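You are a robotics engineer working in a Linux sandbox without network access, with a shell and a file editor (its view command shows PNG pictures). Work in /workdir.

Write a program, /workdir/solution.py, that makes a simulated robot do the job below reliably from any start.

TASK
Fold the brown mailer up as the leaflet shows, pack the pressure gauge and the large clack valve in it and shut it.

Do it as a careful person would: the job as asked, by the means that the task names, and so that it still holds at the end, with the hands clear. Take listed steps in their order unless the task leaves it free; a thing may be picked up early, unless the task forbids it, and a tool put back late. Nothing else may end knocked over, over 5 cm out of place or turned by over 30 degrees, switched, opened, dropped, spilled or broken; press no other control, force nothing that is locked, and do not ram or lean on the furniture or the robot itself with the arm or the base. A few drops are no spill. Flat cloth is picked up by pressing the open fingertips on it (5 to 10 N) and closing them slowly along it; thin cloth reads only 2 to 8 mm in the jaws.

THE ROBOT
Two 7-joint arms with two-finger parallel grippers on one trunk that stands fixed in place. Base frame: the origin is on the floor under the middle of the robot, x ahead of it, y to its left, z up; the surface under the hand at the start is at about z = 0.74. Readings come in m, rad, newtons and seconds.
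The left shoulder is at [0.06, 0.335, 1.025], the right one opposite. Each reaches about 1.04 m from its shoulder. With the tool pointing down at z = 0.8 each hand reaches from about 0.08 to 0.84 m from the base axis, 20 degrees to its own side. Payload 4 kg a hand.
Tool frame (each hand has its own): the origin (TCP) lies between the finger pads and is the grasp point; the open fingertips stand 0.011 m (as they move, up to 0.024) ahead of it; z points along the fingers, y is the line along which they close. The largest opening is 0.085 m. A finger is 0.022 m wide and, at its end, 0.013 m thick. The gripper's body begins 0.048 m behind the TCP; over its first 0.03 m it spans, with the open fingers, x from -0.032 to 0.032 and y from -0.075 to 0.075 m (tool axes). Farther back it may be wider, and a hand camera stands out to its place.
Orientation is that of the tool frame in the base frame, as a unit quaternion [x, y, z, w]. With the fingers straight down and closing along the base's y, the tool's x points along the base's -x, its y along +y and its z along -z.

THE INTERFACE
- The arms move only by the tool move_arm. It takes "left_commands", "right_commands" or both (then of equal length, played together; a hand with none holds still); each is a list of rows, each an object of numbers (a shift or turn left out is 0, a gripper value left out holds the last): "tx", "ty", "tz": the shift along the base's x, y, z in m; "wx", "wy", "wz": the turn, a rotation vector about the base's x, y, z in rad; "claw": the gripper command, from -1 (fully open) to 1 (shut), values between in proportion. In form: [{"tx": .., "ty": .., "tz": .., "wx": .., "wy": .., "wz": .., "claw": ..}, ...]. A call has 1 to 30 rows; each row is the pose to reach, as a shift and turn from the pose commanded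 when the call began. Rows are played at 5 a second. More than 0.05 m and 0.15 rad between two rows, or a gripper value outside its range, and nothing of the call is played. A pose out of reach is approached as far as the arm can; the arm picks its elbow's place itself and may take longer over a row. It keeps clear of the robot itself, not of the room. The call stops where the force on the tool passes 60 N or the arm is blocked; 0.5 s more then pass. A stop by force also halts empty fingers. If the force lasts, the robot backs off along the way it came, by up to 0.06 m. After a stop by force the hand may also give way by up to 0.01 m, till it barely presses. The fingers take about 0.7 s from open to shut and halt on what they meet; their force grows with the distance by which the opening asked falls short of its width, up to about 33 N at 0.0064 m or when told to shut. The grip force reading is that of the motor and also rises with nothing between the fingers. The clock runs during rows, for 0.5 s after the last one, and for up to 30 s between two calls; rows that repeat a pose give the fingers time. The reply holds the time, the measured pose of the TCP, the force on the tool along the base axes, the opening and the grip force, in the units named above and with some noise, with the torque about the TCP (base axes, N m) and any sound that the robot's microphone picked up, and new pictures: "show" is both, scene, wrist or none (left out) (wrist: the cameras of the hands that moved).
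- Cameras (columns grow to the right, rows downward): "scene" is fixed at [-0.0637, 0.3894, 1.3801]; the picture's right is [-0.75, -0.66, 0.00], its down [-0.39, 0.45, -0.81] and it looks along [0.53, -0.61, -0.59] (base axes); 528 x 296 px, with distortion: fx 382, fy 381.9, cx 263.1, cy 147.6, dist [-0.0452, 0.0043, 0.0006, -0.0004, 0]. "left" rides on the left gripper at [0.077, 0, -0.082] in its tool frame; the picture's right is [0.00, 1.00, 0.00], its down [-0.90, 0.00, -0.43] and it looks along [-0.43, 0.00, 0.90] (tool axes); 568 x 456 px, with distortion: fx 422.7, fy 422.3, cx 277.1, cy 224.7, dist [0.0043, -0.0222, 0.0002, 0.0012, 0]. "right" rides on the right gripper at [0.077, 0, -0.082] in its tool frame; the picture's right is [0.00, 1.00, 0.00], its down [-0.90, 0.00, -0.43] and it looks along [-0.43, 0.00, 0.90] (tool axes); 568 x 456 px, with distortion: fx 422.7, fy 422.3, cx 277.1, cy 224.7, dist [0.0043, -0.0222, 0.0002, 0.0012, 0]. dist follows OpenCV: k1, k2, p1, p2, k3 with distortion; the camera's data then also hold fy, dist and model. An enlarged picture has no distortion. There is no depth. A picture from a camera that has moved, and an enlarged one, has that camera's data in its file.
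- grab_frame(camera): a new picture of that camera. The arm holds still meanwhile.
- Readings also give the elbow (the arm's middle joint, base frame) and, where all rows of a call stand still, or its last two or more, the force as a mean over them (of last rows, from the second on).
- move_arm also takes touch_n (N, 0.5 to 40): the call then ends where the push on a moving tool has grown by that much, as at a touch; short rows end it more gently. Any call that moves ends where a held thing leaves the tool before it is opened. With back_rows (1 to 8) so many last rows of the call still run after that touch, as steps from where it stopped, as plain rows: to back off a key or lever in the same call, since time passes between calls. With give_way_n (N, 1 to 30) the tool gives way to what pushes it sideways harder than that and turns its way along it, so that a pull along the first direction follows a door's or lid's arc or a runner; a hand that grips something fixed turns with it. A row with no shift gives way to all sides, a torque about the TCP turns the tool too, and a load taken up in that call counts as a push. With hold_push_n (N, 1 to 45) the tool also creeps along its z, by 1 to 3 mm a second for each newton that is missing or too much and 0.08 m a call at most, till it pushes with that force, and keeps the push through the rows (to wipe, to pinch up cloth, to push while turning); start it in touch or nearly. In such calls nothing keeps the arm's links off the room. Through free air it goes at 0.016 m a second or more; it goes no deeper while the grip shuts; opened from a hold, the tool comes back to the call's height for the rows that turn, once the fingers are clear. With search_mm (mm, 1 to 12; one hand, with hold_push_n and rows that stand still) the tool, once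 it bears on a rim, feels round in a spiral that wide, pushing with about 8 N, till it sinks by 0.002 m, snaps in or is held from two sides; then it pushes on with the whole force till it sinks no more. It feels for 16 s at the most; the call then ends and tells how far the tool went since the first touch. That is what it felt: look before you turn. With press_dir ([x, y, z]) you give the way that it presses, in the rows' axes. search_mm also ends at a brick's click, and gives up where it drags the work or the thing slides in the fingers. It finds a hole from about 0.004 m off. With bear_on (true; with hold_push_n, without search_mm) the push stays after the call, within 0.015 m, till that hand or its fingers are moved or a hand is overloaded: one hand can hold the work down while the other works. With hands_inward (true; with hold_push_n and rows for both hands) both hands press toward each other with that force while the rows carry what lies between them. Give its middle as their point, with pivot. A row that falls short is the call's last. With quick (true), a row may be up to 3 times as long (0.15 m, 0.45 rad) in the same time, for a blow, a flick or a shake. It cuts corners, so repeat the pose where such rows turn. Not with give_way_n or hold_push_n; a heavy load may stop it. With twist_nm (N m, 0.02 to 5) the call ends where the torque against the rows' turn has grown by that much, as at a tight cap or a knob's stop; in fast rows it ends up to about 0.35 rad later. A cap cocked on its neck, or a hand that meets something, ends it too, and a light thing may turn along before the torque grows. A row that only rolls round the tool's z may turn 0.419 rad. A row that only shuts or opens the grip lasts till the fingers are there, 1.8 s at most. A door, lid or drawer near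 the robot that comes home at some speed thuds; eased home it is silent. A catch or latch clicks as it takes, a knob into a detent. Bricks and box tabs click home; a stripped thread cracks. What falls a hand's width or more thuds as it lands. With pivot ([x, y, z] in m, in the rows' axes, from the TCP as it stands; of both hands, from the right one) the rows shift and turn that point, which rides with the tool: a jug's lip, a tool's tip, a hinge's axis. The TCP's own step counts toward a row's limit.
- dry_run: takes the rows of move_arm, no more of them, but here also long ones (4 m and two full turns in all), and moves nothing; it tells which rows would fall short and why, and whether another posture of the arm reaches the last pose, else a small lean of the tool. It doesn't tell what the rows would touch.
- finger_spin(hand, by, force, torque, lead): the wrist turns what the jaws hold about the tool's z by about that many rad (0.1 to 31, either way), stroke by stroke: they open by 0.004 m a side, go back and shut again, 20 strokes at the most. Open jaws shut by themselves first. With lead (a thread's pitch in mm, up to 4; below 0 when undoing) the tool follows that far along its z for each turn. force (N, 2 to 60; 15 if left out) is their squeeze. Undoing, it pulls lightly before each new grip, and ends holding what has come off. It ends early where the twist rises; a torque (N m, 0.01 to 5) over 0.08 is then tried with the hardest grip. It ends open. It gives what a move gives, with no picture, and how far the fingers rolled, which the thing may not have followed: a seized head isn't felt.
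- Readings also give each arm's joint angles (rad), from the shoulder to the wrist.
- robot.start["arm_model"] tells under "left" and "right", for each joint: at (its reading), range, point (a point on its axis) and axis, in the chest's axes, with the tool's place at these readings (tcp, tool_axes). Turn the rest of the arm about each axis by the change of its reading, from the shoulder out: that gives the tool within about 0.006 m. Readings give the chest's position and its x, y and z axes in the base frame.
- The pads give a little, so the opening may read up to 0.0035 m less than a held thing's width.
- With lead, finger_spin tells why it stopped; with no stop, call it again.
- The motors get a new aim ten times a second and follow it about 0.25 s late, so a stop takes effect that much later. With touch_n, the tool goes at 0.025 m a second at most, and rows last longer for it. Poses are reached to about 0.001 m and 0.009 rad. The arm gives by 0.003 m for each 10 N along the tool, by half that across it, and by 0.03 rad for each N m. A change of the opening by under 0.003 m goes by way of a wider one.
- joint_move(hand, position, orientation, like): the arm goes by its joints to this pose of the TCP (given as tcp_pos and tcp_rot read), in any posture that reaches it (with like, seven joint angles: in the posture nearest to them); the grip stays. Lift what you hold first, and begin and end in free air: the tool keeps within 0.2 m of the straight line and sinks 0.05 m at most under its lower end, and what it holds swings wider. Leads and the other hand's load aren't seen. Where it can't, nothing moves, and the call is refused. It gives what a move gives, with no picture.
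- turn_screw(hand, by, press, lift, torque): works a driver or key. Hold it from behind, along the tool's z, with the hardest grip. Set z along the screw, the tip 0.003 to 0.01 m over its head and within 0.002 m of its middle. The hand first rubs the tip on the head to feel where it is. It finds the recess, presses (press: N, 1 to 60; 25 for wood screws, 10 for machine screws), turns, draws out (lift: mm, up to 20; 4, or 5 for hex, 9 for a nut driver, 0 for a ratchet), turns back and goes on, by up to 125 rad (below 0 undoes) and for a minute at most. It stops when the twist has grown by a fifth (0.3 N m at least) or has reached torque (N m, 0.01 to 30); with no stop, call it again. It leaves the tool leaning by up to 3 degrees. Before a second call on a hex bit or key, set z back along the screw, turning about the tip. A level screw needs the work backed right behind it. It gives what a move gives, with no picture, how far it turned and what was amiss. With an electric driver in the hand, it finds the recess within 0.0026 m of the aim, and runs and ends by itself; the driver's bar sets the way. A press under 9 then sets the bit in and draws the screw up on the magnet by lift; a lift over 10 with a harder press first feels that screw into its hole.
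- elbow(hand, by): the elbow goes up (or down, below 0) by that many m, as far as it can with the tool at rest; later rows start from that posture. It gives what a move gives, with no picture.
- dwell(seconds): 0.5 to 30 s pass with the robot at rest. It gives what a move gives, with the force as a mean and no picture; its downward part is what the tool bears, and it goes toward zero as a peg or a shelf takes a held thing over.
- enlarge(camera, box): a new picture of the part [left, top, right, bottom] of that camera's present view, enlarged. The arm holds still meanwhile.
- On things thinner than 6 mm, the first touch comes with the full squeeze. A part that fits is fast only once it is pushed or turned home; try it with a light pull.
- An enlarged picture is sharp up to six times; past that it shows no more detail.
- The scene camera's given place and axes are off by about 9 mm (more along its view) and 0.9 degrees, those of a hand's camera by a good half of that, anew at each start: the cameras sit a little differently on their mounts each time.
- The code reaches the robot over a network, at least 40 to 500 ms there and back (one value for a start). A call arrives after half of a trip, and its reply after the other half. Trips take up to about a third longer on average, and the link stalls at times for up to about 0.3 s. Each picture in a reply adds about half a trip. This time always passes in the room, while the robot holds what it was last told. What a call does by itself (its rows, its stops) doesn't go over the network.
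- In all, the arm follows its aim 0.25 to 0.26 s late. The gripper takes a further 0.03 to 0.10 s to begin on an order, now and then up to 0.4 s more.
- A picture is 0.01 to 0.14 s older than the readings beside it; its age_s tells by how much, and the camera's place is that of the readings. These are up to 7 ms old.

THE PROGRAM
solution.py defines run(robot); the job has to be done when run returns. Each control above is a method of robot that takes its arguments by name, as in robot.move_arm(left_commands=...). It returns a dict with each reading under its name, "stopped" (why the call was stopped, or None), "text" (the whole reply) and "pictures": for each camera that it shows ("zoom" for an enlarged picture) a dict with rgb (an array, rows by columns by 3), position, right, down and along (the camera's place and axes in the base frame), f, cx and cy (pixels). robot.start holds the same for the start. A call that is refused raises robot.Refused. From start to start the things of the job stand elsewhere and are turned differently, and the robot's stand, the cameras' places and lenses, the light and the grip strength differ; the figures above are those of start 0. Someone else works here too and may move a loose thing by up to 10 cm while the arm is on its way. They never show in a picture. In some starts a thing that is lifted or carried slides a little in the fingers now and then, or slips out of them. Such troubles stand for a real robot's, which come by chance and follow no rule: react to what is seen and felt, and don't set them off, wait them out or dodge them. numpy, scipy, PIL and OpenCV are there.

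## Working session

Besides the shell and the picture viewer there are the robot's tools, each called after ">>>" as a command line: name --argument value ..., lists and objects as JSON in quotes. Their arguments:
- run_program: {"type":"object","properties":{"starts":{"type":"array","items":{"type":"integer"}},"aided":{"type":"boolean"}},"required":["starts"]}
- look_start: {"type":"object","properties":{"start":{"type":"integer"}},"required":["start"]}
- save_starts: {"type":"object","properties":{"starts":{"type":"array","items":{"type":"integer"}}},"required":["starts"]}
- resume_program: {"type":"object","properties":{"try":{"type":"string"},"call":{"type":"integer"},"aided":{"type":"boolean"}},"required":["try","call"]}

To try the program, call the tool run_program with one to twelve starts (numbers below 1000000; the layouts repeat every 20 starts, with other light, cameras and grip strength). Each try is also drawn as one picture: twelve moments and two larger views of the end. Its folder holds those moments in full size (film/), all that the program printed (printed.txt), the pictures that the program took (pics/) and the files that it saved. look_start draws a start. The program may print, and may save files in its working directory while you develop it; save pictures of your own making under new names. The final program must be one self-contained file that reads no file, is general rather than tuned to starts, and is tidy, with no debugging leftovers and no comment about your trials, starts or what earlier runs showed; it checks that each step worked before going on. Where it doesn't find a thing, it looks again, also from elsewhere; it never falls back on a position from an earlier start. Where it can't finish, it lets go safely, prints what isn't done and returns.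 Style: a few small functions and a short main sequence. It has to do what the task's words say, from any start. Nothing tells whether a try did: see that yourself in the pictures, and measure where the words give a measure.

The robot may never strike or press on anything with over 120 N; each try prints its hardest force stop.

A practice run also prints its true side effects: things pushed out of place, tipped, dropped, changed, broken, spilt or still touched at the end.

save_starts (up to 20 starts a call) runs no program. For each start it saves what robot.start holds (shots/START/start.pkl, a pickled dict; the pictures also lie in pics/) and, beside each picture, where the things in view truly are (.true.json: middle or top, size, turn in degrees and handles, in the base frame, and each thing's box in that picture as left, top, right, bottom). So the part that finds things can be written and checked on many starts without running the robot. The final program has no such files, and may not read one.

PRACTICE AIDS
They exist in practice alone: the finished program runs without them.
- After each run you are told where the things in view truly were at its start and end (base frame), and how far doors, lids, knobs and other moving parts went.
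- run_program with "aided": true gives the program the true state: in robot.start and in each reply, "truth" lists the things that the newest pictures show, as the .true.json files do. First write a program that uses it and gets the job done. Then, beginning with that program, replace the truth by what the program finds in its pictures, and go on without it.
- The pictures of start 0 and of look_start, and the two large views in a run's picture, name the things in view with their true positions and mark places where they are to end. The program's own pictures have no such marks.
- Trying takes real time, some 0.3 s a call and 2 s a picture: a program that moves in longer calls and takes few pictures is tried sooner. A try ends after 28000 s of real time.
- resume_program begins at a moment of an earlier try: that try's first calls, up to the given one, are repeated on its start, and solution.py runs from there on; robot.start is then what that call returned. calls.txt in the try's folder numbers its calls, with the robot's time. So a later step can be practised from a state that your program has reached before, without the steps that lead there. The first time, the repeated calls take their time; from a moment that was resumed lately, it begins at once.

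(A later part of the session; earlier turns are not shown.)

```bash
cd /workdir; cat src/b_eyes.py
```

```text
# ---------------------------------------------------------------- seeing

# Right half of the blank: each panel's parent, the place of its crease, and its corners. The lid lies toward +Y.
PANELS = {
    'floor': (None, None, [(0, -51.5), (83.5, -51.5), (83.5, 51.5), (0, 51.5)]),
    'front': ('floor', (0, -51.5), [(0, -51.5), (81, -51.5), (81, -112.4), (0, -112.4)]),
    'back': ('floor', (0, 51.5), [(0, 51.5), (81, 51.5), (81, 112.4), (0, 112.4)]),
    'lid': ('back', (0, 112.4), [(0, 112.4), (72, 112.4), (72, 212), (0, 212)]),
    'tuck': ('lid', (0, 212), [(0, 212), (68, 212), (67.5, 247), (63, 259), (50, 266.4), (0, 266.4)]),
    'wing': ('lid', (72, 0), [(72, 113), (85, 117), (100, 128), (124, 157), (124, 187), (72, 206)]),
    'front ear': ('front', (80, 0), [(80, -54), (127.3, -54), (127.3, -94), (104, -108.5), (80, -110)]),
    'back ear': ('back', (80, 0), [(80, 54), (127.3, 54), (127.3, 94), (104, 108.5), (80, 110)]),
    'outer': ('floor', (83.5, 0), [(83.5, -53), (144.5, -53), (144.5, 53), (83.5, 53)]),
    'strip': ('outer', (144.5, 0), [(144.5, -49), (151, -49), (151, 49), (144.5, 49)]),
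    'inner': ('strip', (151, 0), [(151, -49), (210, -46), (210, 46), (151, 49)]),
}
FLAT = {}
WALLS = {'front': 87, 'back': 87, 'front ear': 85, 'back ear': 85}
TRAY = {'front': 85, 'back': 85, 'front ear': 90, 'back ear': 90, 'outer': 90, 'strip': 90, 'inner': 90}
FLAPS = {**TRAY, 'wing': 95, 'tuck': 60}
AJAR = {**FLAPS, 'lid': 60}
SHUT = {**TRAY, 'back': 91, 'lid': 90, 'wing': 90, 'tuck': 90}

# Each thing's width across its x, and its look from above: discs and bars, each with its pinkness and warmth over wood.
THINGS = {
    'clack valve': (33, [((-16, -21), (3, 21), (0, 0.25)), ((3, -4), (17, 4), (-0.35, 0.55))]),
    'pressure gauge': (38, [((-4, -32), (4, 0), (-0.3, 0.5)), ((0, 0), 19, (-0.2, 0.3)), ((0, 0), 17, (0.13, -0.35))]),
}
LIKENESS = 0.62

# Flat card is pinker than wood, the foot of a wall also warmer and darker: weights and limits for such a step.
SUNLIT = vec(1, 0, 0), vec(1, 0.25, 0.9)
SHADED = vec(1, 0.6, -0.25), vec(1, 0.7, 0.9)

CELL = 4
PLAN = np.stack([*np.meshgrid(np.arange(0, 960, CELL), np.arange(-720, 560, CELL)), np.zeros((320, 240))], -1)


def panels(angles):
    """Yields each panel's name and the corners of its two faces, with the creases at these angles."""
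    for name, (_, _, corners) in PANELS.items():
        faces, link = np.array([(x, y, z) for z in (0, 3) for x, y in corners], float), name
        while link != 'floor':
            parent, crease, _ = PANELS[link]
            fold, pivot = turn(*np.cross(unit([*crease, 0]), UP) * angles.get(link, 0)), vec(*crease, 1.5)
            faces, link = fold.apply(faces - pivot) + pivot, parent
        for s in (-1, 1):
            yield name, (faces * [s, 1, 1]).reshape(2, -1, 3)


def cells(points):
    """Columns and rows in the plan of the table."""
    return np.int32(np.round((np.asarray(points)[..., :2] - PLAN[0, 0, :2]) / CELL))


def cover(*poses):
    """The cells of the plan that the flat blank covers in these poses."""
    mask = np.zeros(PLAN.shape[:2], np.uint8)
    for _, faces in panels(FLAT):
        for pose in poses:
            cv2.fillConvexPoly(mask, cells(placed(pose, faces[0])), 1)
    return mask


def distance_from(mask):
    return CELL * cv2.distanceTransform(np.uint8(mask == 0), cv2.DIST_L2, 5)


def slopes(image):
    return np.nan_to_num(np.stack(np.gradient(cv2.GaussianBlur(np.float32(image), (0, 0), 1), axis=(0, 1)), -1))


class Camera:
    """What is learnt about a hand's camera: how it sits on its mount, and how the table's wood looks to it."""

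    def __init__(self):
        self.mount, self.wood = np.zeros(6), None


class View:
    """A picture as pinkness, warmth and brightness. The first two don't change in shadow."""

    def __init__(self, picture, camera):
        self.lens, self.camera = picture, camera
        self.position = 1000 * vec(*picture['position']) - TABLE * UP
        self.axes = np.array([picture[k] for k in ('right', 'down', 'along')], float).T
        light = np.log(cv2.GaussianBlur(picture['rgb'].astype(np.float32), (0, 0), 0.8) + 2)
        self.colour = light @ np.float32([[1, 1, 1 / 3], [-2, 0, 1 / 3], [1, -1, 1 / 3]])

    def project(self, points):
        lens, mount = self.lens, self.camera.mount
        p = turn(*mount[3:]).apply((points.reshape(-1, 3) - self.position) @ self.axes - mount[:3])
        x, y = np.clip(p[:, :2].T / np.maximum(p[:, 2], 1), -1.2, 1.2)
        (k1, k2, p1, p2, k3), r2 = lens['dist'], x * x + y * y
        k = 1 + r2 * (k1 + r2 * (k2 + r2 * k3))
        u = lens['cx'] + lens['f'] * (x * k + 2 * p1 * x * y + p2 * (r2 + 2 * x * x))
        v = lens['cy'] + lens['fy'] * (y * k + 2 * p2 * x * y + p1 * (r2 + 2 * y * y))
        return np.stack([u, v], -1).reshape(*points.shape[:-1], 2)

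    def at(self, pixels):
        return cv2.remap(self.colour, np.float32(pixels), None, cv2.INTER_LINEAR, borderValue=[np.nan] * 3)

    def plan(self):
        return self.at(self.project(PLAN))

    def mask(self, pose, parts, scale=1):
        mask = np.zeros(scale * np.array(self.colour.shape[:2]), np.uint8)
        for _, faces in parts:
            corners = self.project(placed(pose, faces.reshape(-1, 3)))
            cv2.fillConvexPoly(mask, cv2.convexHull(np.int32(16 * scale * corners)), 1, shift=4)
        return mask

    def outline(self, pose, angles):
        """Points where the mailer's outline runs along the table here, with their pixels and outward normals."""
        parts = list(panels(angles))
        sides = [side for _, faces in parts for side in zip(faces.reshape(-1, 3), np.roll(faces, 1, 1).reshape(-1, 3))]
        points, along = np.array([(a + unit(b - a) * t, unit(b - a)) for a, b in sides if max(a[2], b[2]) < 5
                                  for t in np.arange(3, norm(b - a) - 2, 5)]).transpose(1, 0, 2)
        pixels, mask = self.project(placed(pose, points)), self.mask(pose, parts, 2)
        normals = (self.project(placed(pose, points + along)) - pixels)[:, ::-1] * [1, -1]
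        normals /= norm(normals, axis=1, keepdims=True) + 1e-9

        def covered(d):
            return cv2.remap(mask, np.float32(2 * (pixels + d * normals))[None], None, cv2.INTER_NEAREST)[0] > 0

        normals[~covered(-3)] *= -1
        keep = covered(-3) & ~covered(1.2) & ~covered(8)
        return points[keep], pixels[keep], normals[keep]

    def edges(self, pose, angles, reach):
        """Moves each point of the outline, by up to reach pixels, to the step from card to wood."""
        points, pixels, normals = self.outline(pose, angles)
        if len(points) == 0:
            return points, pixels, normals
        offsets = np.arange(-reach - 5, reach + 5.1, 0.5)
        lines = pixels[:, None] + normals[:, None] * offsets[:, None]
        across = np.mean([self.at(lines + d * normals[:, None, ::-1] * [1, -1]) for d in (-2, 0, 2)], 0)
        step = cv2.filter2D(across, -1, np.float32([[1] * 10 + [0] + [-1] * 10]) / 10)[:, 10:-10]
        weights, limits = SHADED if 'outer' in angles else SUNLIT
        score = np.nan_to_num(step @ weights * (abs(step) < limits).all(2))
        found = np.isfinite(step).all((1, 2)) & (score.max(1) > 0.05)
        return points[found], (pixels + normals * offsets[10 + score.argmax(1), None])[found], normals[found]

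    def left_behind(self, pose, before, after):
        """The names of the panels whose former place still shows card."""
        pink, warm, bright = np.moveaxis(cv2.blur(self.colour, (5, 5)) - self.camera.wood, 2, 0)
        card = (pink > 0.06) & (abs(warm) < 0.25) & (bright > -1.2)
        bare = cv2.dilate(self.mask(pose, panels(after)), np.ones((15, 15))) == 0
        places = [(part[0], bare & (self.mask(pose, [part]) > 0)) for part in panels(before)]
        return {name for name, place in places if place.sum() > 150 and card[place].mean() > 0.7}

    def find(self, name):
        """The best match for a thing that lies on wood or card: its score, place and yaw."""
        height = self.position[2]
        x, y = np.meshgrid(np.arange(-60, 1.2 * height, 2), np.arange(-0.9 * height, 0.9 * height, 2))
        ahead = np.degrees(np.arctan2(*self.axes[1::-1, 2]))
        grid = placed((*self.position[:2], ahead), np.dstack([x, y, 0 * x + 10]))
        colour = np.float32(self.at(self.project(grid)) - self.camera.wood)[..., :2]
        strange = cv2.blur(np.float32(~(abs(colour[..., 1]) < 0.3)), (41, 41))[20:-20, 20:-20]
        colour, best = np.clip(np.nan_to_num(colour), -0.6, 0.6), (0, None, 0)
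        for yaw in range(0, 360, 8):
            score = cv2.matchTemplate(colour, sketch(name, yaw), cv2.TM_CCOEFF_NORMED) * (strange < 0.35)
            row, column = np.unravel_index(score.argmax(), score.shape)
            if score.max() > best[0]:
                best = score.max(), grid[row + 20, column + 20] * LEVEL, ahead + yaw
        return best


def sketch(name, yaw):
    image = np.zeros((82, 82, 2), np.float32)
    for start, end, colour in THINGS[name][1]:
        draw = cv2.circle if np.isscalar(end) else cv2.rectangle
        draw(image, np.add(start, 41), end if np.isscalar(end) else np.add(end, 41), colour, -1)
    image = cv2.warpAffine(image, cv2.getRotationMatrix2D((41, 41), -yaw, 1), (82, 82))
    return cv2.resize(image, (41, 41), interpolation=cv2.INTER_AREA)


def search(views):
    """The pose at which the flat blank's outline best matches the steps in pinkness on the table."""
    field, found = 0, []
    for view in views:
        slope = slopes(view.plan())
        calm = (norm(slope[:, :, 1], axis=2) < 0.05) & (norm(slope[:, :, 2], axis=2) < 0.12)
        field = field + np.clip(slope[:, :, 0], -0.04, 0.04) * calm[..., None]
    for yaw in range(-180, 180, 4):
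        shape = slopes(cover((*PLAN[70, 70, :2], yaw))[:141, :141])
        score = cv2.matchTemplate(np.float32(field), shape, cv2.TM_CCORR)
        row, column = np.unravel_index(score.argmax(), score.shape)
        found.append((score.max(), *PLAN[row + 70, column + 70, :2], yaw))
    return vec(*max(found)[1:])


def fit(views, pose, angles=FLAT, cameras=()):
    """Fits the mailer's pose, and the cameras' mounts, to its outline; also gives the share of it that agrees."""
    for reach in (28, 14, 7, 4):
        marks, guess = [(view, *view.edges(pose, angles, reach)) for view in views], pose

        def misses(x):
            for k, camera in enumerate(cameras):
                camera.mount = x[3 + 6 * k:9 + 6 * k].copy()
            return np.concatenate([np.sum((view.project(placed(x, points)) - pixels) * normals, 1)
                                   for view, points, pixels, normals in marks if len(points)]
                                  + [camera.mount / [3, 3, 4, 0.4, 0.4, 0.4] for camera in cameras]
                                  + [(x[:3] - guess) / [30, 30, 8]])

        x = np.concatenate([pose, *[camera.mount for camera in cameras]])
        x = least_squares(misses, x, loss='cauchy', f_scale=reach / 5).x
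        pose, agreeing = x[:3], np.sum(abs(misses(x)[:-len(x)]) < 2)
    return pose, agreeing / max(40, sum(len(view.outline(pose, angles)[0]) for view in views))
```

```bash
cd /workdir; cat src/c_place.py
```

```text
# ---------------------------------------------------------------- finding the mailer and the things

MIDDLE = vec(0, 45, 0)


def wrist_offset(hand, p):
    """From the shoulder to the wrist of an upright hand with its fingertips at p."""
    return p + 334 * UP - SHOULDER[hand]


def least_spin(hand, places):
    """How far the hand must be spun, its own way round, to keep the wrist off its limit at these places."""
    return 20 + max(-SIDE[hand] * np.degrees(np.arctan2(*wrist_offset(hand, p)[1::-1])) for p in places)


class Job(Arms):
    """The arms, with their cameras and the places where these last saw the things."""

    def __init__(self, robot):
        super().__init__(robot)
        self.cameras, self.things = {h: Camera() for h in HANDS}, {}

    def upright(self, p, spin=0.):
        """The pose in the box frame of a hand that points down at p of the base frame."""
        return self.local(p), self.axes.inv() * turn(z=spin) * DOWN

    def look(self, places, spin=0.):
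        """Brings open hands up, across and down to these places of the base frame and returns what they see."""
        rise, poses = {}, {}
        for hand, p in places.items():
            wrist, here = wrist_offset(hand, p), self.where(hand, tip(85), aimed=True)
            p = p - wrist * LEVEL * max(0, 1 - np.sqrt(680 ** 2 - wrist[2] ** 2) / norm(wrist * LEVEL))
            there, R = self.upright(p, -SIDE[hand] * max(spin, least_spin(hand, [p]) - 8))
            top = max(here[2], there[2]) * UP
            rise[hand], poses[hand] = [(here * LEVEL + top, self.turned(hand))], [(there * LEVEL + top, R), (there, R)]
        self.paths(rise, tip(85))
        self.paths(poses, tip(85), gap=85)
        if self.paths({h: poses[h][-1:] for h in poses}, tip(85), show='wrist'):
            self.settle(*poses)
        return [View(self.reply['pictures'][h], self.cameras[h]) for h in poses]

    def look_at_mailer(self, ahead, height, hands=HANDS, spin=0.):
        return self.look({h: placed(self.box, MIDDLE) + [ahead, -170 * SIDE[h], height] for h in hands}, spin)


def find_blank(job):
    """Looks over the whole table for the flat blank."""
    views = []
    for x in (300, 520):
        views += job.look({h: vec(x, -70 - 200 * SIDE[h], 340) for h in HANDS})
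    job.box = search(views)
    return views


def survey(job):
    """Finds the blank, calibrates the cameras on it and finds the things; returns the plan of the bare table."""
    for _ in range(3):
        wide = find_blank(job)
        views = job.look_at_mailer(-60, 280) + job.look_at_mailer(40, 280, spin=180) + job.look_at_mailer(0, 200, spin=250)
        job.box, share = fit(wide + views, job.box, cameras=job.cameras.values())
        if share > 0.3:
            break
    check(share > 0.3, 'finding the flat mailer')
    ring, plans = abs(distance_from(cover(job.box)) - 26) < 14, [(view.camera, view.plan()) for view in wide + views]
    for camera in job.cameras.values():
        camera.wood = np.nanmedian([plan[ring] for owner, plan in plans if owner is camera], (0, 1))
    bare = np.any([(abs(plan - camera.wood) < [0.07, 0.2, 1]).all(2) for camera, plan in plans], 0)
    locate(job, FLAT)
    for name in THINGS:
        score, job.things[name], _ = max((view.find(name) for view in wide[::2]), key=lambda found: found[0])
        if score < LIKENESS:
            sight(job, name)
    return cv2.medianBlur(np.uint8(bare), 5) > cover(job.box)


def locate(job, angles, hands=HANDS):
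    """Measures where the mailer is, folded to these angles; searches more widely if it isn't where it was."""
    near = [vec(x, 0, 0) for x in (0, -14, 14)]
    far = [vec(x, y, 0) for x in range(-100, 101, 25) for y in range(-100, 101, 40)]
    for attempt in range(4):
        views = job.look_at_mailer(-85, 320 if attempt % 2 else 220, hands)
        pose, share = max((fit(views, job.box + shift, angles) for shift in (far if attempt % 2 else near)),
                          key=lambda found: found[1])
        if share > (0.6 if 'outer' in angles else 0.2):
            moved, job.box = norm(pose - job.box), pose
            if moved < 25:
                return views
        elif angles is FLAT and hands is HANDS and attempt % 2:
            find_blank(job)
    raise NotDone('finding the mailer again')


def sight(job, name):
    """Finds a thing's place and yaw from close above, searching the table if it isn't where it was."""
    lookouts = [job.things[name] + 260 * UP] + [vec(x, y, 300) for x, y in ((300, 200), (520, 200), (520, 0), (300, 0))]
    place = job.things[name] + 110 * UP
    for _ in range(12):
        score, p, yaw = job.look({'left': place - [20, 0, 0]})[0].find(name)
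        if score > LIKENESS and norm(p + 110 * UP - place) < 45:
            job.things[name] = p
            return p, yaw
        if score < LIKENESS and not lookouts:
            break
        place = p + 110 * UP if score > LIKENESS else lookouts.pop(0)
    raise NotDone('finding the ' + name)


# ---------------------------------------------------------------- carrying the things

def pick(job, p, yaw, width):
    """Grips a thing across its width with the left hand and lifts it a little; False if the jaws miss it."""
    least = least_spin('left', [p])
    (p, R), P = job.upright(p, (yaw - 90 - least) % 180 + least), tip(width)
    job.path('left', [(p + 110 * UP, R), (p + 28 * UP, R)], P, gap=width + 26)
    if job.go('left', p + 4 * UP, R, P, touch_n=5):
        job.shift('left', 0, gap=0, rest=3)
        if abs(job.gap('left') - width) < 3:
            return job.go('left', p + 28 * UP, R, P, may_stop=True)
    job.shift('left', 0, gap=width + 26, rest=2)
    return False


def carry(job, name, way, height, is_there):
    """Picks a thing up, takes it along way(its place) and sets it down at the end; again if it slips out."""
    width = THINGS[name][0]
    for _ in range(6):
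        p, yaw = sight(job, name)
        if is_there(p):
            return
        if not pick(job, p, yaw, width):
            continue
        job.path('left', way(job.where('left', tip(width))), tip(width), pace=25, may_stop=True)
        if job.gap('left') > width - 5:
            job.shift('left', (height - job.where('left', tip(width))[2]) * UP, touch_n=4)
        job.things[name], held = placed(job.box, job.where('left', tip(width))) * LEVEL, job.gap('left') > width - 5
        job.shift('left', 0, gap=width + 8, rest=2)
        job.shift('left', 85 * UP)
        if held and is_there(job.things[name]):
            return
    raise NotDone('carrying the ' + name)


def room_left(goal, way):
    """How far each cell of the plan lies from the blank on its way and from the hands at work on it."""
    busy = cover(*way)
    cv2.fillConvexPoly(busy, cells(placed(goal, [(0, -60, 0), (-250, -60, 0), (-250, 60, 0), (0, 60, 0)])), 1)
    cv2.circle(busy, cells(placed(goal, [-124, 60, 0])), 70 // CELL, 1, -1)
    return distance_from(busy)


def park(job, name, room, bare):
    """Puts a thing on the nearest free spot of the table."""
    cost = norm(PLAN - job.things[name], axis=2) + 3 * np.maximum(PLAN[..., 0] - 600, 0)
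    free = (room > 65) & (distance_from(~bare) > 45) & (PLAN[..., 1] > 0) & (PLAN[..., 0] < 700)
    for other in THINGS.keys() - {name}:
        free &= norm(PLAN - job.things[other], axis=2) > 85
    check(free.any(), 'finding room for the ' + name)
    spot = PLAN[free][cost[free].argmin()]
    end = job.upright(spot + 28 * UP, max(0, least_spin('left', [spot])))
    carry(job, name, lambda start: [end], 4, lambda p: norm(p - spot) < 8)


# ---------------------------------------------------------------- setting the blank out

def work_place(bare, blank):
    """The table's near edge, and the pose in which the blank lies square, in easy reach and clear of the leaflet."""
    x, y = PLAN[0, :, 0], PLAN[:, 0, 1]
    edge = x[np.argmax(bare.sum(0) > 30)]
    blocked = (bare | (distance_from(cover(blank)) < 10))[abs(y + 120) < 80].mean(0) < 0.6
    leaflet = min(x[blocked & (x > edge + 300)], default=x[-1])
    return edge, vec(min(max(420, edge + 70), leaflet - 300), -120, -90)


def route(start, goal):
    """Poses that shift the blank's middle to its goal and then turn the blank about it."""
    a, b, sweep = placed(start, MIDDLE), placed(goal, MIDDLE), (goal[2] - start[2] + 180) % 360 - 180
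    steps = [(p, start[2]) for p in np.linspace(a, b, int(norm(b - a) / 15) + 2)]
    steps += [(b, start[2] + yaw) for yaw in np.linspace(0, sweep, int(abs(sweep) / 5) + 2)]
    return [vec(*(p - turn(z=yaw).apply(MIDDLE))[:2], yaw) for p, yaw in steps]


def ease(way, corner, edge):
    """How many poses of the way the hands manage in this corner and the opposite one, and with what margin."""
    margins = []
    for pose in way:
        left, right = placed(pose, [corner, -corner])
        reaches = vec(norm(wrist_offset('left', left)), norm(wrist_offset('right', right)))
        margin = min(*700 - reaches, *reaches - 240, left[1] - right[1], left[0] - edge, right[0] - edge)
        if margin < 0 or abs(pose[2] - way[0][2]) > 100:
            break
        margins.append(margin)
    return len(margins), min(margins, default=0)


def slide(job, way, edge):
    """Slides the blank along its way, as far as two shut hands in opposite corners of its outline can take it."""
    corner = max((vec(139 * a, 68 * b, 0) for a in (-1, 1) for b in (-1, 1)), key=lambda c: ease(way, c, edge))
    way = way[:ease(way, corner, edge)[0]]
    check(len(way) > 1, 'reaching the flat mailer')
    above, along, sweep = {}, {}, way[-1][2] - way[0][2]
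    for hand, pin in (('left', corner), ('right', -corner)):
        s, out = SIDE[hand], np.sign(pin)
        least = least_spin(hand, [placed(pose, pin) for pose in way]) + max(0, s * sweep)
        spin = -s * ((-s * (way[0][2] + 90) - least) % 180 + least) - way[0][2]
        places = [(way[0], pin + 5 * out), *[(pose, pin) for pose in way], (way[-1], pin - 3 * out)]
        along[hand] = [job.upright(placed(pose, p - 1.2 * UP), spin + pose[2]) for pose, p in places]
        above[hand] = [(pin + 5 * out + z * UP, along[hand][0][1]) for z in (200, 60, 12, 12)]
    job.paths({h: above[h][:1] for h in HANDS}, gap=0, may_stop=True)
    job.paths({h: above[h][1:] for h in HANDS}, may_stop=True)
    job.settle(*HANDS)
    job.paths(along, may_stop=True)
    job.box = way[-1]


def set_out(job, bare):
    """Brings the blank to the work place, after moving the things out of its way."""
    edge, goal = work_place(bare, job.box)
    for _ in range(9):
        way = route(job.box, goal)
        room = room_left(goal, way)
        crowded = [name for name, p in job.things.items() if room[tuple(cells(p)[::-1])] < 55]
        if crowded:
            job.look({'right': vec(420, -380, 300)})
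            park(job, crowded[0], room, bare)
        elif norm(job.box[:2] - goal[:2]) < 7 and abs(way[-1][2] - way[0][2]) < 3:
            return
        else:
            slide(job, way, edge)
        locate(job, FLAT)
    raise NotDone('laying the flat mailer square')
```

```bash
cd /workdir; cat src/d_fold.py; cat src/e_main.py; cat src/shim.py
```

```text
# ---------------------------------------------------------------- raising the front and back walls

FRONT, BACK = vec(0, -1, 0), vec(0, 1, 0)
BACK_CREASED = {'back': 14.5}
FRONT_UP = {'back': 14.5, 'front': 87, 'front ear': -14}


def arc(out, length, angle):
    return length * (out * cosd(angle) + UP * sind(angle))


def on_wall(x, out, angle, radius=50):
    """A point on the outer face of the front or the back wall."""
    return vec(x, 0, 1.5) + 51.5 * out + arc(out, radius, angle) + arc(out, 1.5, angle - 90)


def hold_floor(job, x, y):
    job.hold('left', vec(x, y, 3), tool(0, -32), tip(y=7.5), 0, 38, slant=0.35)


def hold_flap(job, s):
    job.hold(HAND[s], vec(s * 146, 0, 10), tool(-90 * s, 45 * s), tip(85), 80, 35)


def pin(job, hold, angles):
    """Holds the mailer down with the left hand and measures it with the right, again if it had been moved."""
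    for _ in range(3):
        expected = job.box
        hold()
        locate(job, angles, ['right'])
        if norm(job.box - expected) < 6:
            return
        job.release('left')
    raise NotDone('holding the mailer down')


def lift_edge(job, x, length, push, top):
    """Lifts the front edge by friction about a crease that far behind it, then lets it go; False if it slipped."""
    R, P, edge = tool(), tip(x=-11), vec(x, -112, 0)
    beside, crease, lifted = edge + 8 * FRONT, edge - length * FRONT, True
    job.path('right', [(beside + [60, -15, 110], R), (beside + 50 * UP, R)] + [(beside + 8 * UP, R)] * 2, P, gap=0)
    job.settle('right')
    for height in (0, 1.3):  # Level with the table's top, the finger may catch on the table's own edge.
        job.path('right', [(beside + height * UP, R)] * 2 + [(edge + 2 * FRONT + height * UP, R)], P)
        if job.force('right') @ FRONT < 3:
            break
    job.shift('right', 0, rest=3, push=-push * FRONT)
    for low in range(0, top, 18):
        start = job.where('right', P) - arc(FRONT, length, low)
        job.path('right', [(start + arc(FRONT, length, a), R) for a in np.linspace(low, low + 18, 7)[1:]], P,
                 pace=7, push=-arc(FRONT, push, low + 4))
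        lifted = norm(job.where('right', P) - crease) > length - 9
        if not lifted:
            break
    job.path('right', [(crease + arc(FRONT, length + 10, a), R) for a in (low + 10, top * 0.6, top / 3, top / 3)], P, pace=25)
    job.settle('right')
    return lifted


def crease_back(job):
    """Bends the back crease once, so that the lid's end stands off the table."""
    for attempt in range(3):
        pin(job, lambda: hold_floor(job, -22, 85), FLAT)
        lifted = lift_edge(job, -22, 163, 12 + 2 * attempt, 54)
        job.shift('right', [80, 0, 60])
        job.release('left')
        if lifted:
            return
    raise NotDone('creasing the back wall')


def overbend(job, x, out, R):
    """Holds a wall far over for a while, so that it springs back to upright; False if the finger feels no wall."""
    P = tip(x=-11)
    job.path('right', [(on_wall(x, out, a), R) for a in (135, 150, 150)], P, pace=4)
    p = job.where('right', P)
    reached = np.degrees(np.arctan2(p[2] - 1.5, p @ out - 51.5))
    job.go('right', on_wall(x, out, 150 + np.clip(145.3 - reached, 0, 8)), R, P, pace=4)
    job.dwell(8)
    return norm(job.force('right')) > 3


def raise_front(job):
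    R, leant, P = tool(), tool(0, 15), tip(x=-11)
    pin(job, lambda: hold_floor(job, 24, 25), BACK_CREASED)
    check(any(lift_edge(job, 24, 60, 16 + attempt, 36) for attempt in range(3)), 'lifting the front wall')
    job.path('right', [(vec(24, y, z), R) for y, z in ((-120, 22), (-120, 2), (-114, 2))], P, pace=25)
    job.shift('right', 0, rest=5, push=4 * BACK)
    start = job.where('right', P) - arc(FRONT, 60, 13)
    job.path('right', [(start + arc(FRONT, 60, a), R) for a in np.linspace(13, 45, 8)[1:]], P, pace=10, push=4 * BACK)
    job.path('right', [(vec(35, -75, 31), tool(0, 6)), (vec(55, -45, 32), leant), (on_wall(55, FRONT, 122, 46), leant),
                       (on_wall(55, FRONT, 133), leant)], P, pace=12)
    felt = overbend(job, 55, FRONT, leant)
    away = [on_wall(55, FRONT, 130), on_wall(55, FRONT, 110), vec(55, -80, 50), vec(55, -85, 90)]
    job.path('right', [(p, leant) for p in away], P, pace=15)
    job.release('left', 110)
    check(felt, 'raising the front wall')


def raise_back(job):
    """Pushes the back wall up by the lid's end, then slides down the lid onto the wall itself."""
    R, P, rest = tool(-180), tip(x=-11), BACK_CREASED['back']

    def at(a):
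        if a > 90:
            return on_wall(0.4 * a - 76, BACK, a, np.interp(a, [90, 97, 105, 115, 122, 130], [205, 150, 125, 100, 75, 50])), R
        return vec(-40, 51.5, 1.5 - np.interp(a, [rest, rest + 10, 88], [34, 28, 8])) + arc(BACK, 211, a), R

    pin(job, lambda: hold_flap(job, -1), FRONT_UP)
    job.path('right', [(vec(60, 100, 160), tool(-90)), (vec(-40, 272, 130), R), (vec(-40, 272, 18), R),
                       (vec(-40, 260, 18), R)], P, gap=0)
    job.path('right', [at(a) for a in [*np.linspace(rest, 30, 8), *np.linspace(32, 90, 24), *np.linspace(92, 128, 18)]], P)
    felt = overbend(job, -22, BACK, R)
    job.path('right', [at(a) for a in (140, 128, 122, 115, 105, 97, 90)] + [(vec(-40, 170, z), R) for z in (205, 260)], P)
    job.path('right', [(vec(150, 170, 260), tool(-120, 20)), (vec(220, 0, 150), tool(-90, 45))])
    check(felt, 'raising the back wall')


# ---------------------------------------------------------------- folding the ears in

def fold_ear(job, s, end):
    """Sweeps an ear far inward with a fingertip and holds it there a moment."""
    def at(a):
        r = np.interp(a, [40, 90], [43, 38])
        return (vec(s * (80 + r * cosd(a)), end * (53 - r * sind(a)), np.interp(a, [100, 140], [14, 15.5])),
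                tool(-90 * s, s * np.interp(a, [100, 140], [45, 55])))

    R = at(0)[1]
    sweep = [*np.arange(-35, 10, 7), *np.linspace(14, 143, 14), *[143] * 17, *np.arange(130, 40, -15)]
    job.path(HAND[s], [(vec(s * 175, end * 90, 70), R), (vec(s * 120, end * 88, 14), R), *map(at, sweep),
                       (vec(s * 140, end * 25, 30), R), (vec(s * 175, end * 25, 70), R)], gap=0)


def fold_ears(job, s):
    """Folds both ears of a side in and nudges them into line."""
    hand, R, P = HAND[s], tool(-90 * s, 45 * s), tip(24)
    fold_ear(job, s, -1)
    fold_ear(job, s, 1)
    job.path(hand, [(vec(s * 135, 0, 20), R)] * 3, P, gap=24)
    job.path(hand, [(vec(s * x, 0, z), R) for x, z in ((84, 15), (84, 15), (84, 15), (110, 18), (165, 70))], P, pace=10)


def square_walls(job):
    """Nudges the front and back walls upright again."""
    R = tool()
    job.path('left', [(vec(-150, -70, 130), tool(45, -20)), (vec(-35, -98, 110), R), (vec(-35, -95, 45), R)], gap=0)
    job.path('left', [(vec(-35, y, 45), R) for y in (-75, -62, -62, -62)], pace=6)
    job.path('left', [(vec(-35, y, z), R) for y, z in ((-90, 45), (-90, 100), (-40, 240), (160, 240), (160, 185))])
    job.path('left', [(vec(-35, y, z), R) for y, z in ((90, 188), (53, 195), (53, 195), (53, 195))], pace=12)
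    job.path('left', [(vec(-35, 95, 195), R), (vec(-35, 95, 245), R), (vec(-170, 20, 245), R)])


def fold_all_ears(job):
    fold_ears(job, 1)
    hold_flap(job, 1)
    job.release('left', 40)
    fold_ears(job, -1)
    square_walls(job)
    job.release('right', 40)
    locate(job, WALLS)


# ---------------------------------------------------------------- raising the side walls and rolling them over

def outer_tip(s, gap):
    return tip(max(gap, 3), y=-s * max(gap, 3) / 2)


def key_of(job, sides=(-1, 1)):
    """X and Z of the outer fingertip, the outward lean and the gap, as a mean over hands in mirror image."""
    keys = []
    for s in sides:
        x, _, z = job.where(HAND[s], outer_tip(s, job.grip[HAND[s]]), aimed=True)
        keys.append((s * x, z, np.degrees(np.arcsin(-s * job.turned(HAND[s]).apply(UP)[0])), job.grip[HAND[s]]))
    return np.mean(keys, 0)


def jaws(job, keys, sides=(-1, 1), y=0., pace=8., **options):
    """Moves hands in mirror image through such keys. The gap changes in steps that the gripper takes directly."""
    rows, a = {HAND[s]: [] for s in sides}, key_of(job, sides)
    gap = a[3]
    for b in np.array(keys, float):
        for x, z, lean, wanted in np.linspace(a, b, int(max(abs(b - a) / [pace, pace, 5, 9])) + 2)[1:]:
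            gap = wanted if abs(wanted - gap) >= 3.5 or wanted == 0 else gap
            for s in sides:
                rows[HAND[s]].append(job.row(vec(s * x, y, z), tool(0, s * lean), outer_tip(s, gap), gap))
        a = b
    job.play(rows, **options)


def bend_flaps(job):
    """Lifts the ends of both side flaps by friction, so that their upper creases give way."""
    squeeze = dict(hold_push_n=5.5, hands_inward=True)
    job.paths({h: [(vec(SIDE[h] * 178, 0, 100), tool(0, 4 * SIDE[h]))] for h in HANDS}, tip(85), gap=85)
    jaws(job, [(219, 8, 4, 85)] * 2, pace=30)
    job.settle(*HANDS)
    jaws(job, [(219, -0.3, 4, 85), (219, -0.3, 4, 85), (213, -0.3, 4, 85)])
    jaws(job, [(213, -0.3, 4, 85)] * 6, **squeeze)
    x = key_of(job)[0]
    jaws(job, [(x + 58 * (cosd(a) - 1), 68 * sind(a), 4, 85) for a in np.linspace(0, 40, 14)[1:]], **squeeze)
    x = key_of(job)[0]
    jaws(job, [(x - 8, 49, 4, 85), (x - 14, 52, 4, 85)], pace=4)
    jaws(job, [(203, 46, 4, 85), (214, 35, 10, 70), (222, 18, 20, 45), (220, 4, 20, 45)])


def pinch_flaps(job):
    """Pushes the flaps' ends upright and pinches them; False if a hand holds no card."""
    jaws(job, [(220, 3, 20, 45), (205, 3, 20, 45), (195.3, 16, 24, 45), (183.3, 29, 28, 45), (170.3, 38.4, 30, 45)], pace=6)
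    jaws(job, [(147, 30, 0, 30)] + [(147, 30, 0, 0)] * 3)
    return all(1.5 < job.gap(hand) < 5 for hand in HANDS)


def raise_sides(job):
    """Draws the outer walls up by the flaps' ends, then pushes them upright and the ends over the ears."""
    def link(a):
        return 147 + 59 * (cosd(a) - cosd(7)), 30 + 59 * (sind(a) - sind(7)), 0, 0

    bend_flaps(job)
    check(pinch_flaps(job), 'gripping the side flaps')
    jaws(job, [link(a) for a in (*np.linspace(12, 66, 11), *[66] * 7, 58, 50, 42, 34, 34)])
    x, z = link(34)[:2]
    jaws(job, [(x + 30, z + 6, 0, 60), (x + 30, z + 6, 0, 60), (x + 45, 125, 5, 60)], pace=15)
    jaws(job, [(235, 110, 25, 60), (225, 30, 33, 60)], pace=20)
    jaws(job, [(150, 24, 48, 60), (115, 32, 48, 60), (86, 44, 48, 60), (86, 44, 48, 60)], y=-8)
    jaws(job, [astride(165, 40, 44), astride(180, 40, 42), astride(200, 40, 36), astride(200, 40, 36)], y=-8)


def astride(angle, radius, height):
    """The key that has one fingertip on the outer wall at this height, the other on the inner wall at this angle."""
    x = 85 - (77.5 + radius * cosd(angle) + 1.5 * sind(angle))
    z = height - (63 + radius * sind(angle) - 1.5 * cosd(angle))
    return 85, height, np.degrees(np.arctan2(-z, x)), np.hypot(x, z)


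def latch_side(job, s):
    """Rolls an inner wall down, pinches it to the outer one and presses on top till its tab is in the slot."""
    hand, clicks = HAND[s], job.clicks
    for key in [astride(220, 46, 28), astride(237, 52, 17), (85, 11, 0, 27)] + [(85, 8, 0, gap) for gap in (20, 14, 9, 0)]:
        jaws(job, [key] * 2, [s], y=-8)
    thickness = job.gap(hand)
    jaws(job, [(90, 8, 0, 22)] * 3, [s], y=-8)
    jaws(job, [(90, 80, 0, 22)], [s], y=-8, pace=20)
    job.go(hand, (s * 80, -8, 76), tool(), gap=0, rest=2)
    job.go(hand, (s * 80, -8, 60), tool(), touch_n=15)
    job.path(hand, [(vec(s * 80, -8, 80), tool()), (vec(s * 190, -8, 130), tool(0, s * 15))])
    check(thickness < 12 and job.clicks > clicks, f'latching the {hand} side wall')


# ---------------------------------------------------------------- packing

def pack(job, name, x):
    """Brings a thing low to the left wall, lifts it over and sets it on the mailer's floor."""
    R = tool(0, -np.sign(x) * 8, -2)

    def way(start):
        wide = min(start[0], -225)
        low = [start, vec(wide, start[1], 28), vec(wide, -5, 28), vec(-150, -5, 28), vec(-140, -5, 80)]
        return [(p, tool()) for p in low] + [(vec(x, -3, 80), R), (vec(x, -3, 25), R)]

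    carry(job, name, way, 8, lambda p: all(abs(job.local(p)) < [70, 45, 1]))
    job.go('left', (-170, -40, 130), tool())


# ---------------------------------------------------------------- folding the lid's flaps and shutting it

def on_lid(x, up, inward=0., angle=-4.):
    """A point of the lid, shut by this angle. The back wall comes upright as the lid starts to shut."""
    hinge = vec(x, np.interp(angle, [-4, 10], [56.8, 54]), 62.4)
    return hinge + arc(FRONT, up, 90 - angle) + arc(FRONT, inward, -angle)


def on_wing(s, angle, up=48):
    return on_lid(s * (72 + 38 * cosd(angle)), up, 38 * sind(angle))


def on_tuck(angle):
    out = 1.5 + 11 * abs(cosd(angle))
    return on_lid(35, 99.6 + 42 * cosd(angle) + out * sind(angle), 42 * sind(angle) - out * cosd(angle))


def fold_wing(job, s, gap):
    """Sweeps a wing round with one finger of the open hand, then pinches it toward the lid."""
    hand, R, P = HAND[s], tool(-90 * s, 45 * s), tip(60, y=-34 * s)
    job.path(hand, [(on_wing(s, -30) + [50 * s, 0, 50], R), (on_wing(s, -30), R)], P, gap=60)
    job.path(hand, [(on_wing(s, a, np.interp(a, [30, 125], [48, 43])), R)
                    for a in (*np.linspace(-30, 30, 9), *np.linspace(42, 125, 8), 125, 125)], P)
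    job.go(hand, on_lid(50 * s, 43, max(1, gap / 2 - 1.5)), R, tip(gap), gap=gap, rest=5)


def leave_wing(job, s):
    job.go(HAND[s], on_lid(50 * s, 43, 14), tool(-90 * s, 45 * s), gap=50, rest=2)
    job.shift(HAND[s], [90 * s, -10, 50], pace=15)


def fold_tuck(job):
    R = tool(0, 18)
    sweep = [-15, *np.linspace(-8, 27, 6), *np.linspace(40, 112, 8), *[112] * 5, *np.linspace(100, 40, 5)]
    job.path('right', [(on_lid(150, 190, 30), tool(-45, 30)), (on_lid(45, 190, -35), R)], gap=0)
    job.path('right', [(on_tuck(a), R) for a in sweep] + [(on_lid(50, 180, 20), R)])


def fold_flaps(job):
    """The right hand steadies the lid for the left wing; the left keeps hold of that for the other wing and the tuck."""
    R, p = tool(-90, 45), on_lid(52, 60)
    job.paths({'left': [(vec(-190, 20, 170), tool(45, -30))],
               'right': [(vec(200, 0, 170), tool(-45, 30)), (p - 90 * R.apply(UP), R)]}, gap=45)
    job.go('right', p, R, pace=20, rest=1)
    job.shift('right', 0, gap=0, rest=2)
    check(job.gap('right') > 1.5, 'gripping the lid')
    fold_wing(job, -1, 0)
    check(job.gap('left') > 5, 'folding the left wing')
    job.shift('right', 0, gap=30, rest=2)
    job.shift('right', -120 * R.apply(UP))
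    fold_wing(job, 1, 16)
    leave_wing(job, 1)
    fold_tuck(job)
    leave_wing(job, -1)
    job.go('left', (-200, -20, 170), tool(60, -30))
    locate(job, FLAPS)


def shut_lid(job):
    """One fingertip swings the lid down while the other keeps the tuck bent, till the tuck is inside the front wall."""
    def at(angle, clear=0):
        lean = np.interp(angle, [0, 55], [-8, 20])
        up = 99.6 - 39 * cosd(70 - angle + lean) / sind(110)
        return on_lid(32, up, -1.5 - clear, angle), tool(-90, 0, -lean)

    job.hold('left', vec(-77, -15, 66), tool(-90, -30), tip(30, x=-11), 30, 18)
    P, (p, R) = tip(42, y=21), at(-3, 9)
    job.path('right', [(vec(150, 20, 240), tool(-60)), (p + 75 * UP, R), (p + 65 * UP, R)], P, gap=42)
    job.path('right', [(p, R)] * 3 + [at(a) for a in np.arange(0, 26, 2)], P, pace=8)
    job.path('right', [at(a) for a in np.arange(26, 67, 2)], P, pace=8)
    inside = [(vec(32, y, z), tool(-90, 0, -lean)) for y, z, lean in ((-6.7, 87, 17), (-9, 82, 13), (-10.5, 77, 8))]
    job.path('right', inside, P, pace=3)
    p, R = inside[-1][0], tool(-90)
    job.play({'right': [job.row(p, R, tip(gap, y=gap / 2), gap) for gap in (50, 58, 66, 75, 85, 85)]})
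    P = tip(85, y=42.5)
    job.go('right', (32, -18, 61), R, P, pace=3, touch_n=12)
    job.dwell(6)
    down = job.where('right', P)[2] < 64
    job.go('right', (32, -18, 72), R, P, pace=3, rest=3)
    job.path('right', [(vec(32, -18, 130), R), (vec(200, -18, 250), R)], P, pace=20)
    job.release('left', 40)
    job.go('left', (-150, 0, 170), tool(-90, -20), tip(85), gap=85, rest=15)
    job.shift('left', 0, show='wrist')
    view = View(job.reply['pictures']['left'], job.cameras['left'])
    check(down and 'lid' not in view.left_behind(job.box, AJAR, SHUT), 'shutting the lid')


# ---------------------------------------------------------------- the job

def let_go(job):
    for hand in list(job.pressing):
        job.release(hand)
    for hand in HANDS:
        job.shift(hand, 0, gap=max(job.gap(hand), 20) + 10, rest=3, may_stop=True)
        job.shift(hand, max(0, 260 - job.where(hand)[2]) * UP, pace=20, may_stop=True)


def run(robot):
    job = Job(robot)
    try:
        set_out(job, survey(job))
        crease_back(job)
        raise_front(job)
        raise_back(job)
        fold_all_ears(job)
        raise_sides(job)
        latch_side(job, -1)
        latch_side(job, 1)
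        for name, x in (('clack valve', 27), ('pressure gauge', -25)):
            locate(job, TRAY)
            pack(job, name, x)
        locate(job, TRAY)
        fold_flaps(job)
        shut_lid(job)
        print('The mailer is folded, packed and shut.')
    except (NotDone, robot.Refused) as trouble:
        print('Not done:', trouble)
        let_go(job)


import pickle, sys, time, traceback
_SHORT={'front wall':'F','back wall':'B','lid':'L','tuck flap':'T'}
for _sd in ('left','right'):
    for _k,_v in {'front ear':'fe','back ear':'be','outer wall':'o','wall top':'t','inner wall':'i','lid wing':'w'}.items(): _SHORT[_sd+' '+_k]=_sd[0]+_v
_LOG=[]; _NOTES=[]
class Spy:
    def __init__(s,robot): s.r=robot; s.start=robot.start; s.Refused=robot.Refused
    def __getattr__(s,name):
        def call(**kw):
            f=sys._getframe(1); stack=[]; job=None
            while f and f.f_code.co_name!='run':
                stack.append('%s:%d'%(f.f_code.co_name,f.f_lineno))
                if isinstance(f.f_locals.get('self'),Arms): job=f.f_locals['self']
                f=f.f_back
            r=getattr(s.r,name)(**kw)
            want={}
            for h in HANDS:
                if h+'_commands' in kw:
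                    c=kw[h+'_commands'][-1]; p,R=job.aim[h]
                    want[h]=(p+1000*vec(*[c.get(k,0) for k in('tx','ty','tz')]),(Rot.from_rotvec([c.get(k,0) for k in('wx','wy','wz')])*R).as_quat(),len(kw[h+'_commands']))
            e={k:v for k,v in r.items() if k!='pictures'}
            e.update(stack=stack[::-1],call=name,opts={k:v for k,v in kw.items() if 'commands' not in k},box=job.box.copy(),want=want,notes=list(_NOTES),things=dict(job.things),
                     cams={h:(c.mount.copy(),c.wood) for h,c in job.cameras.items()},pictures=r.get('pictures') or {},cpu=time.process_time())
            _NOTES.clear(); _LOG.append(e)
            return r
        return call
def _noting(name,f,fmt):
    def g(*a,**k):
        r=f(*a,**k); _NOTES.append((name,fmt(a,r))); return r
    return g
fit=_noting('fit',fit,lambda a,r:r)
View.find=_noting('find',View.find,lambda a,r:(a[1],*r))
_run=run
def run(robot):
    try: _run(Spy(robot))
    except Exception: traceback.print_exc(file=sys.stdout)
    finally: pickle.dump((_LOG,_NOTES),open('log.pkl','wb'))
```

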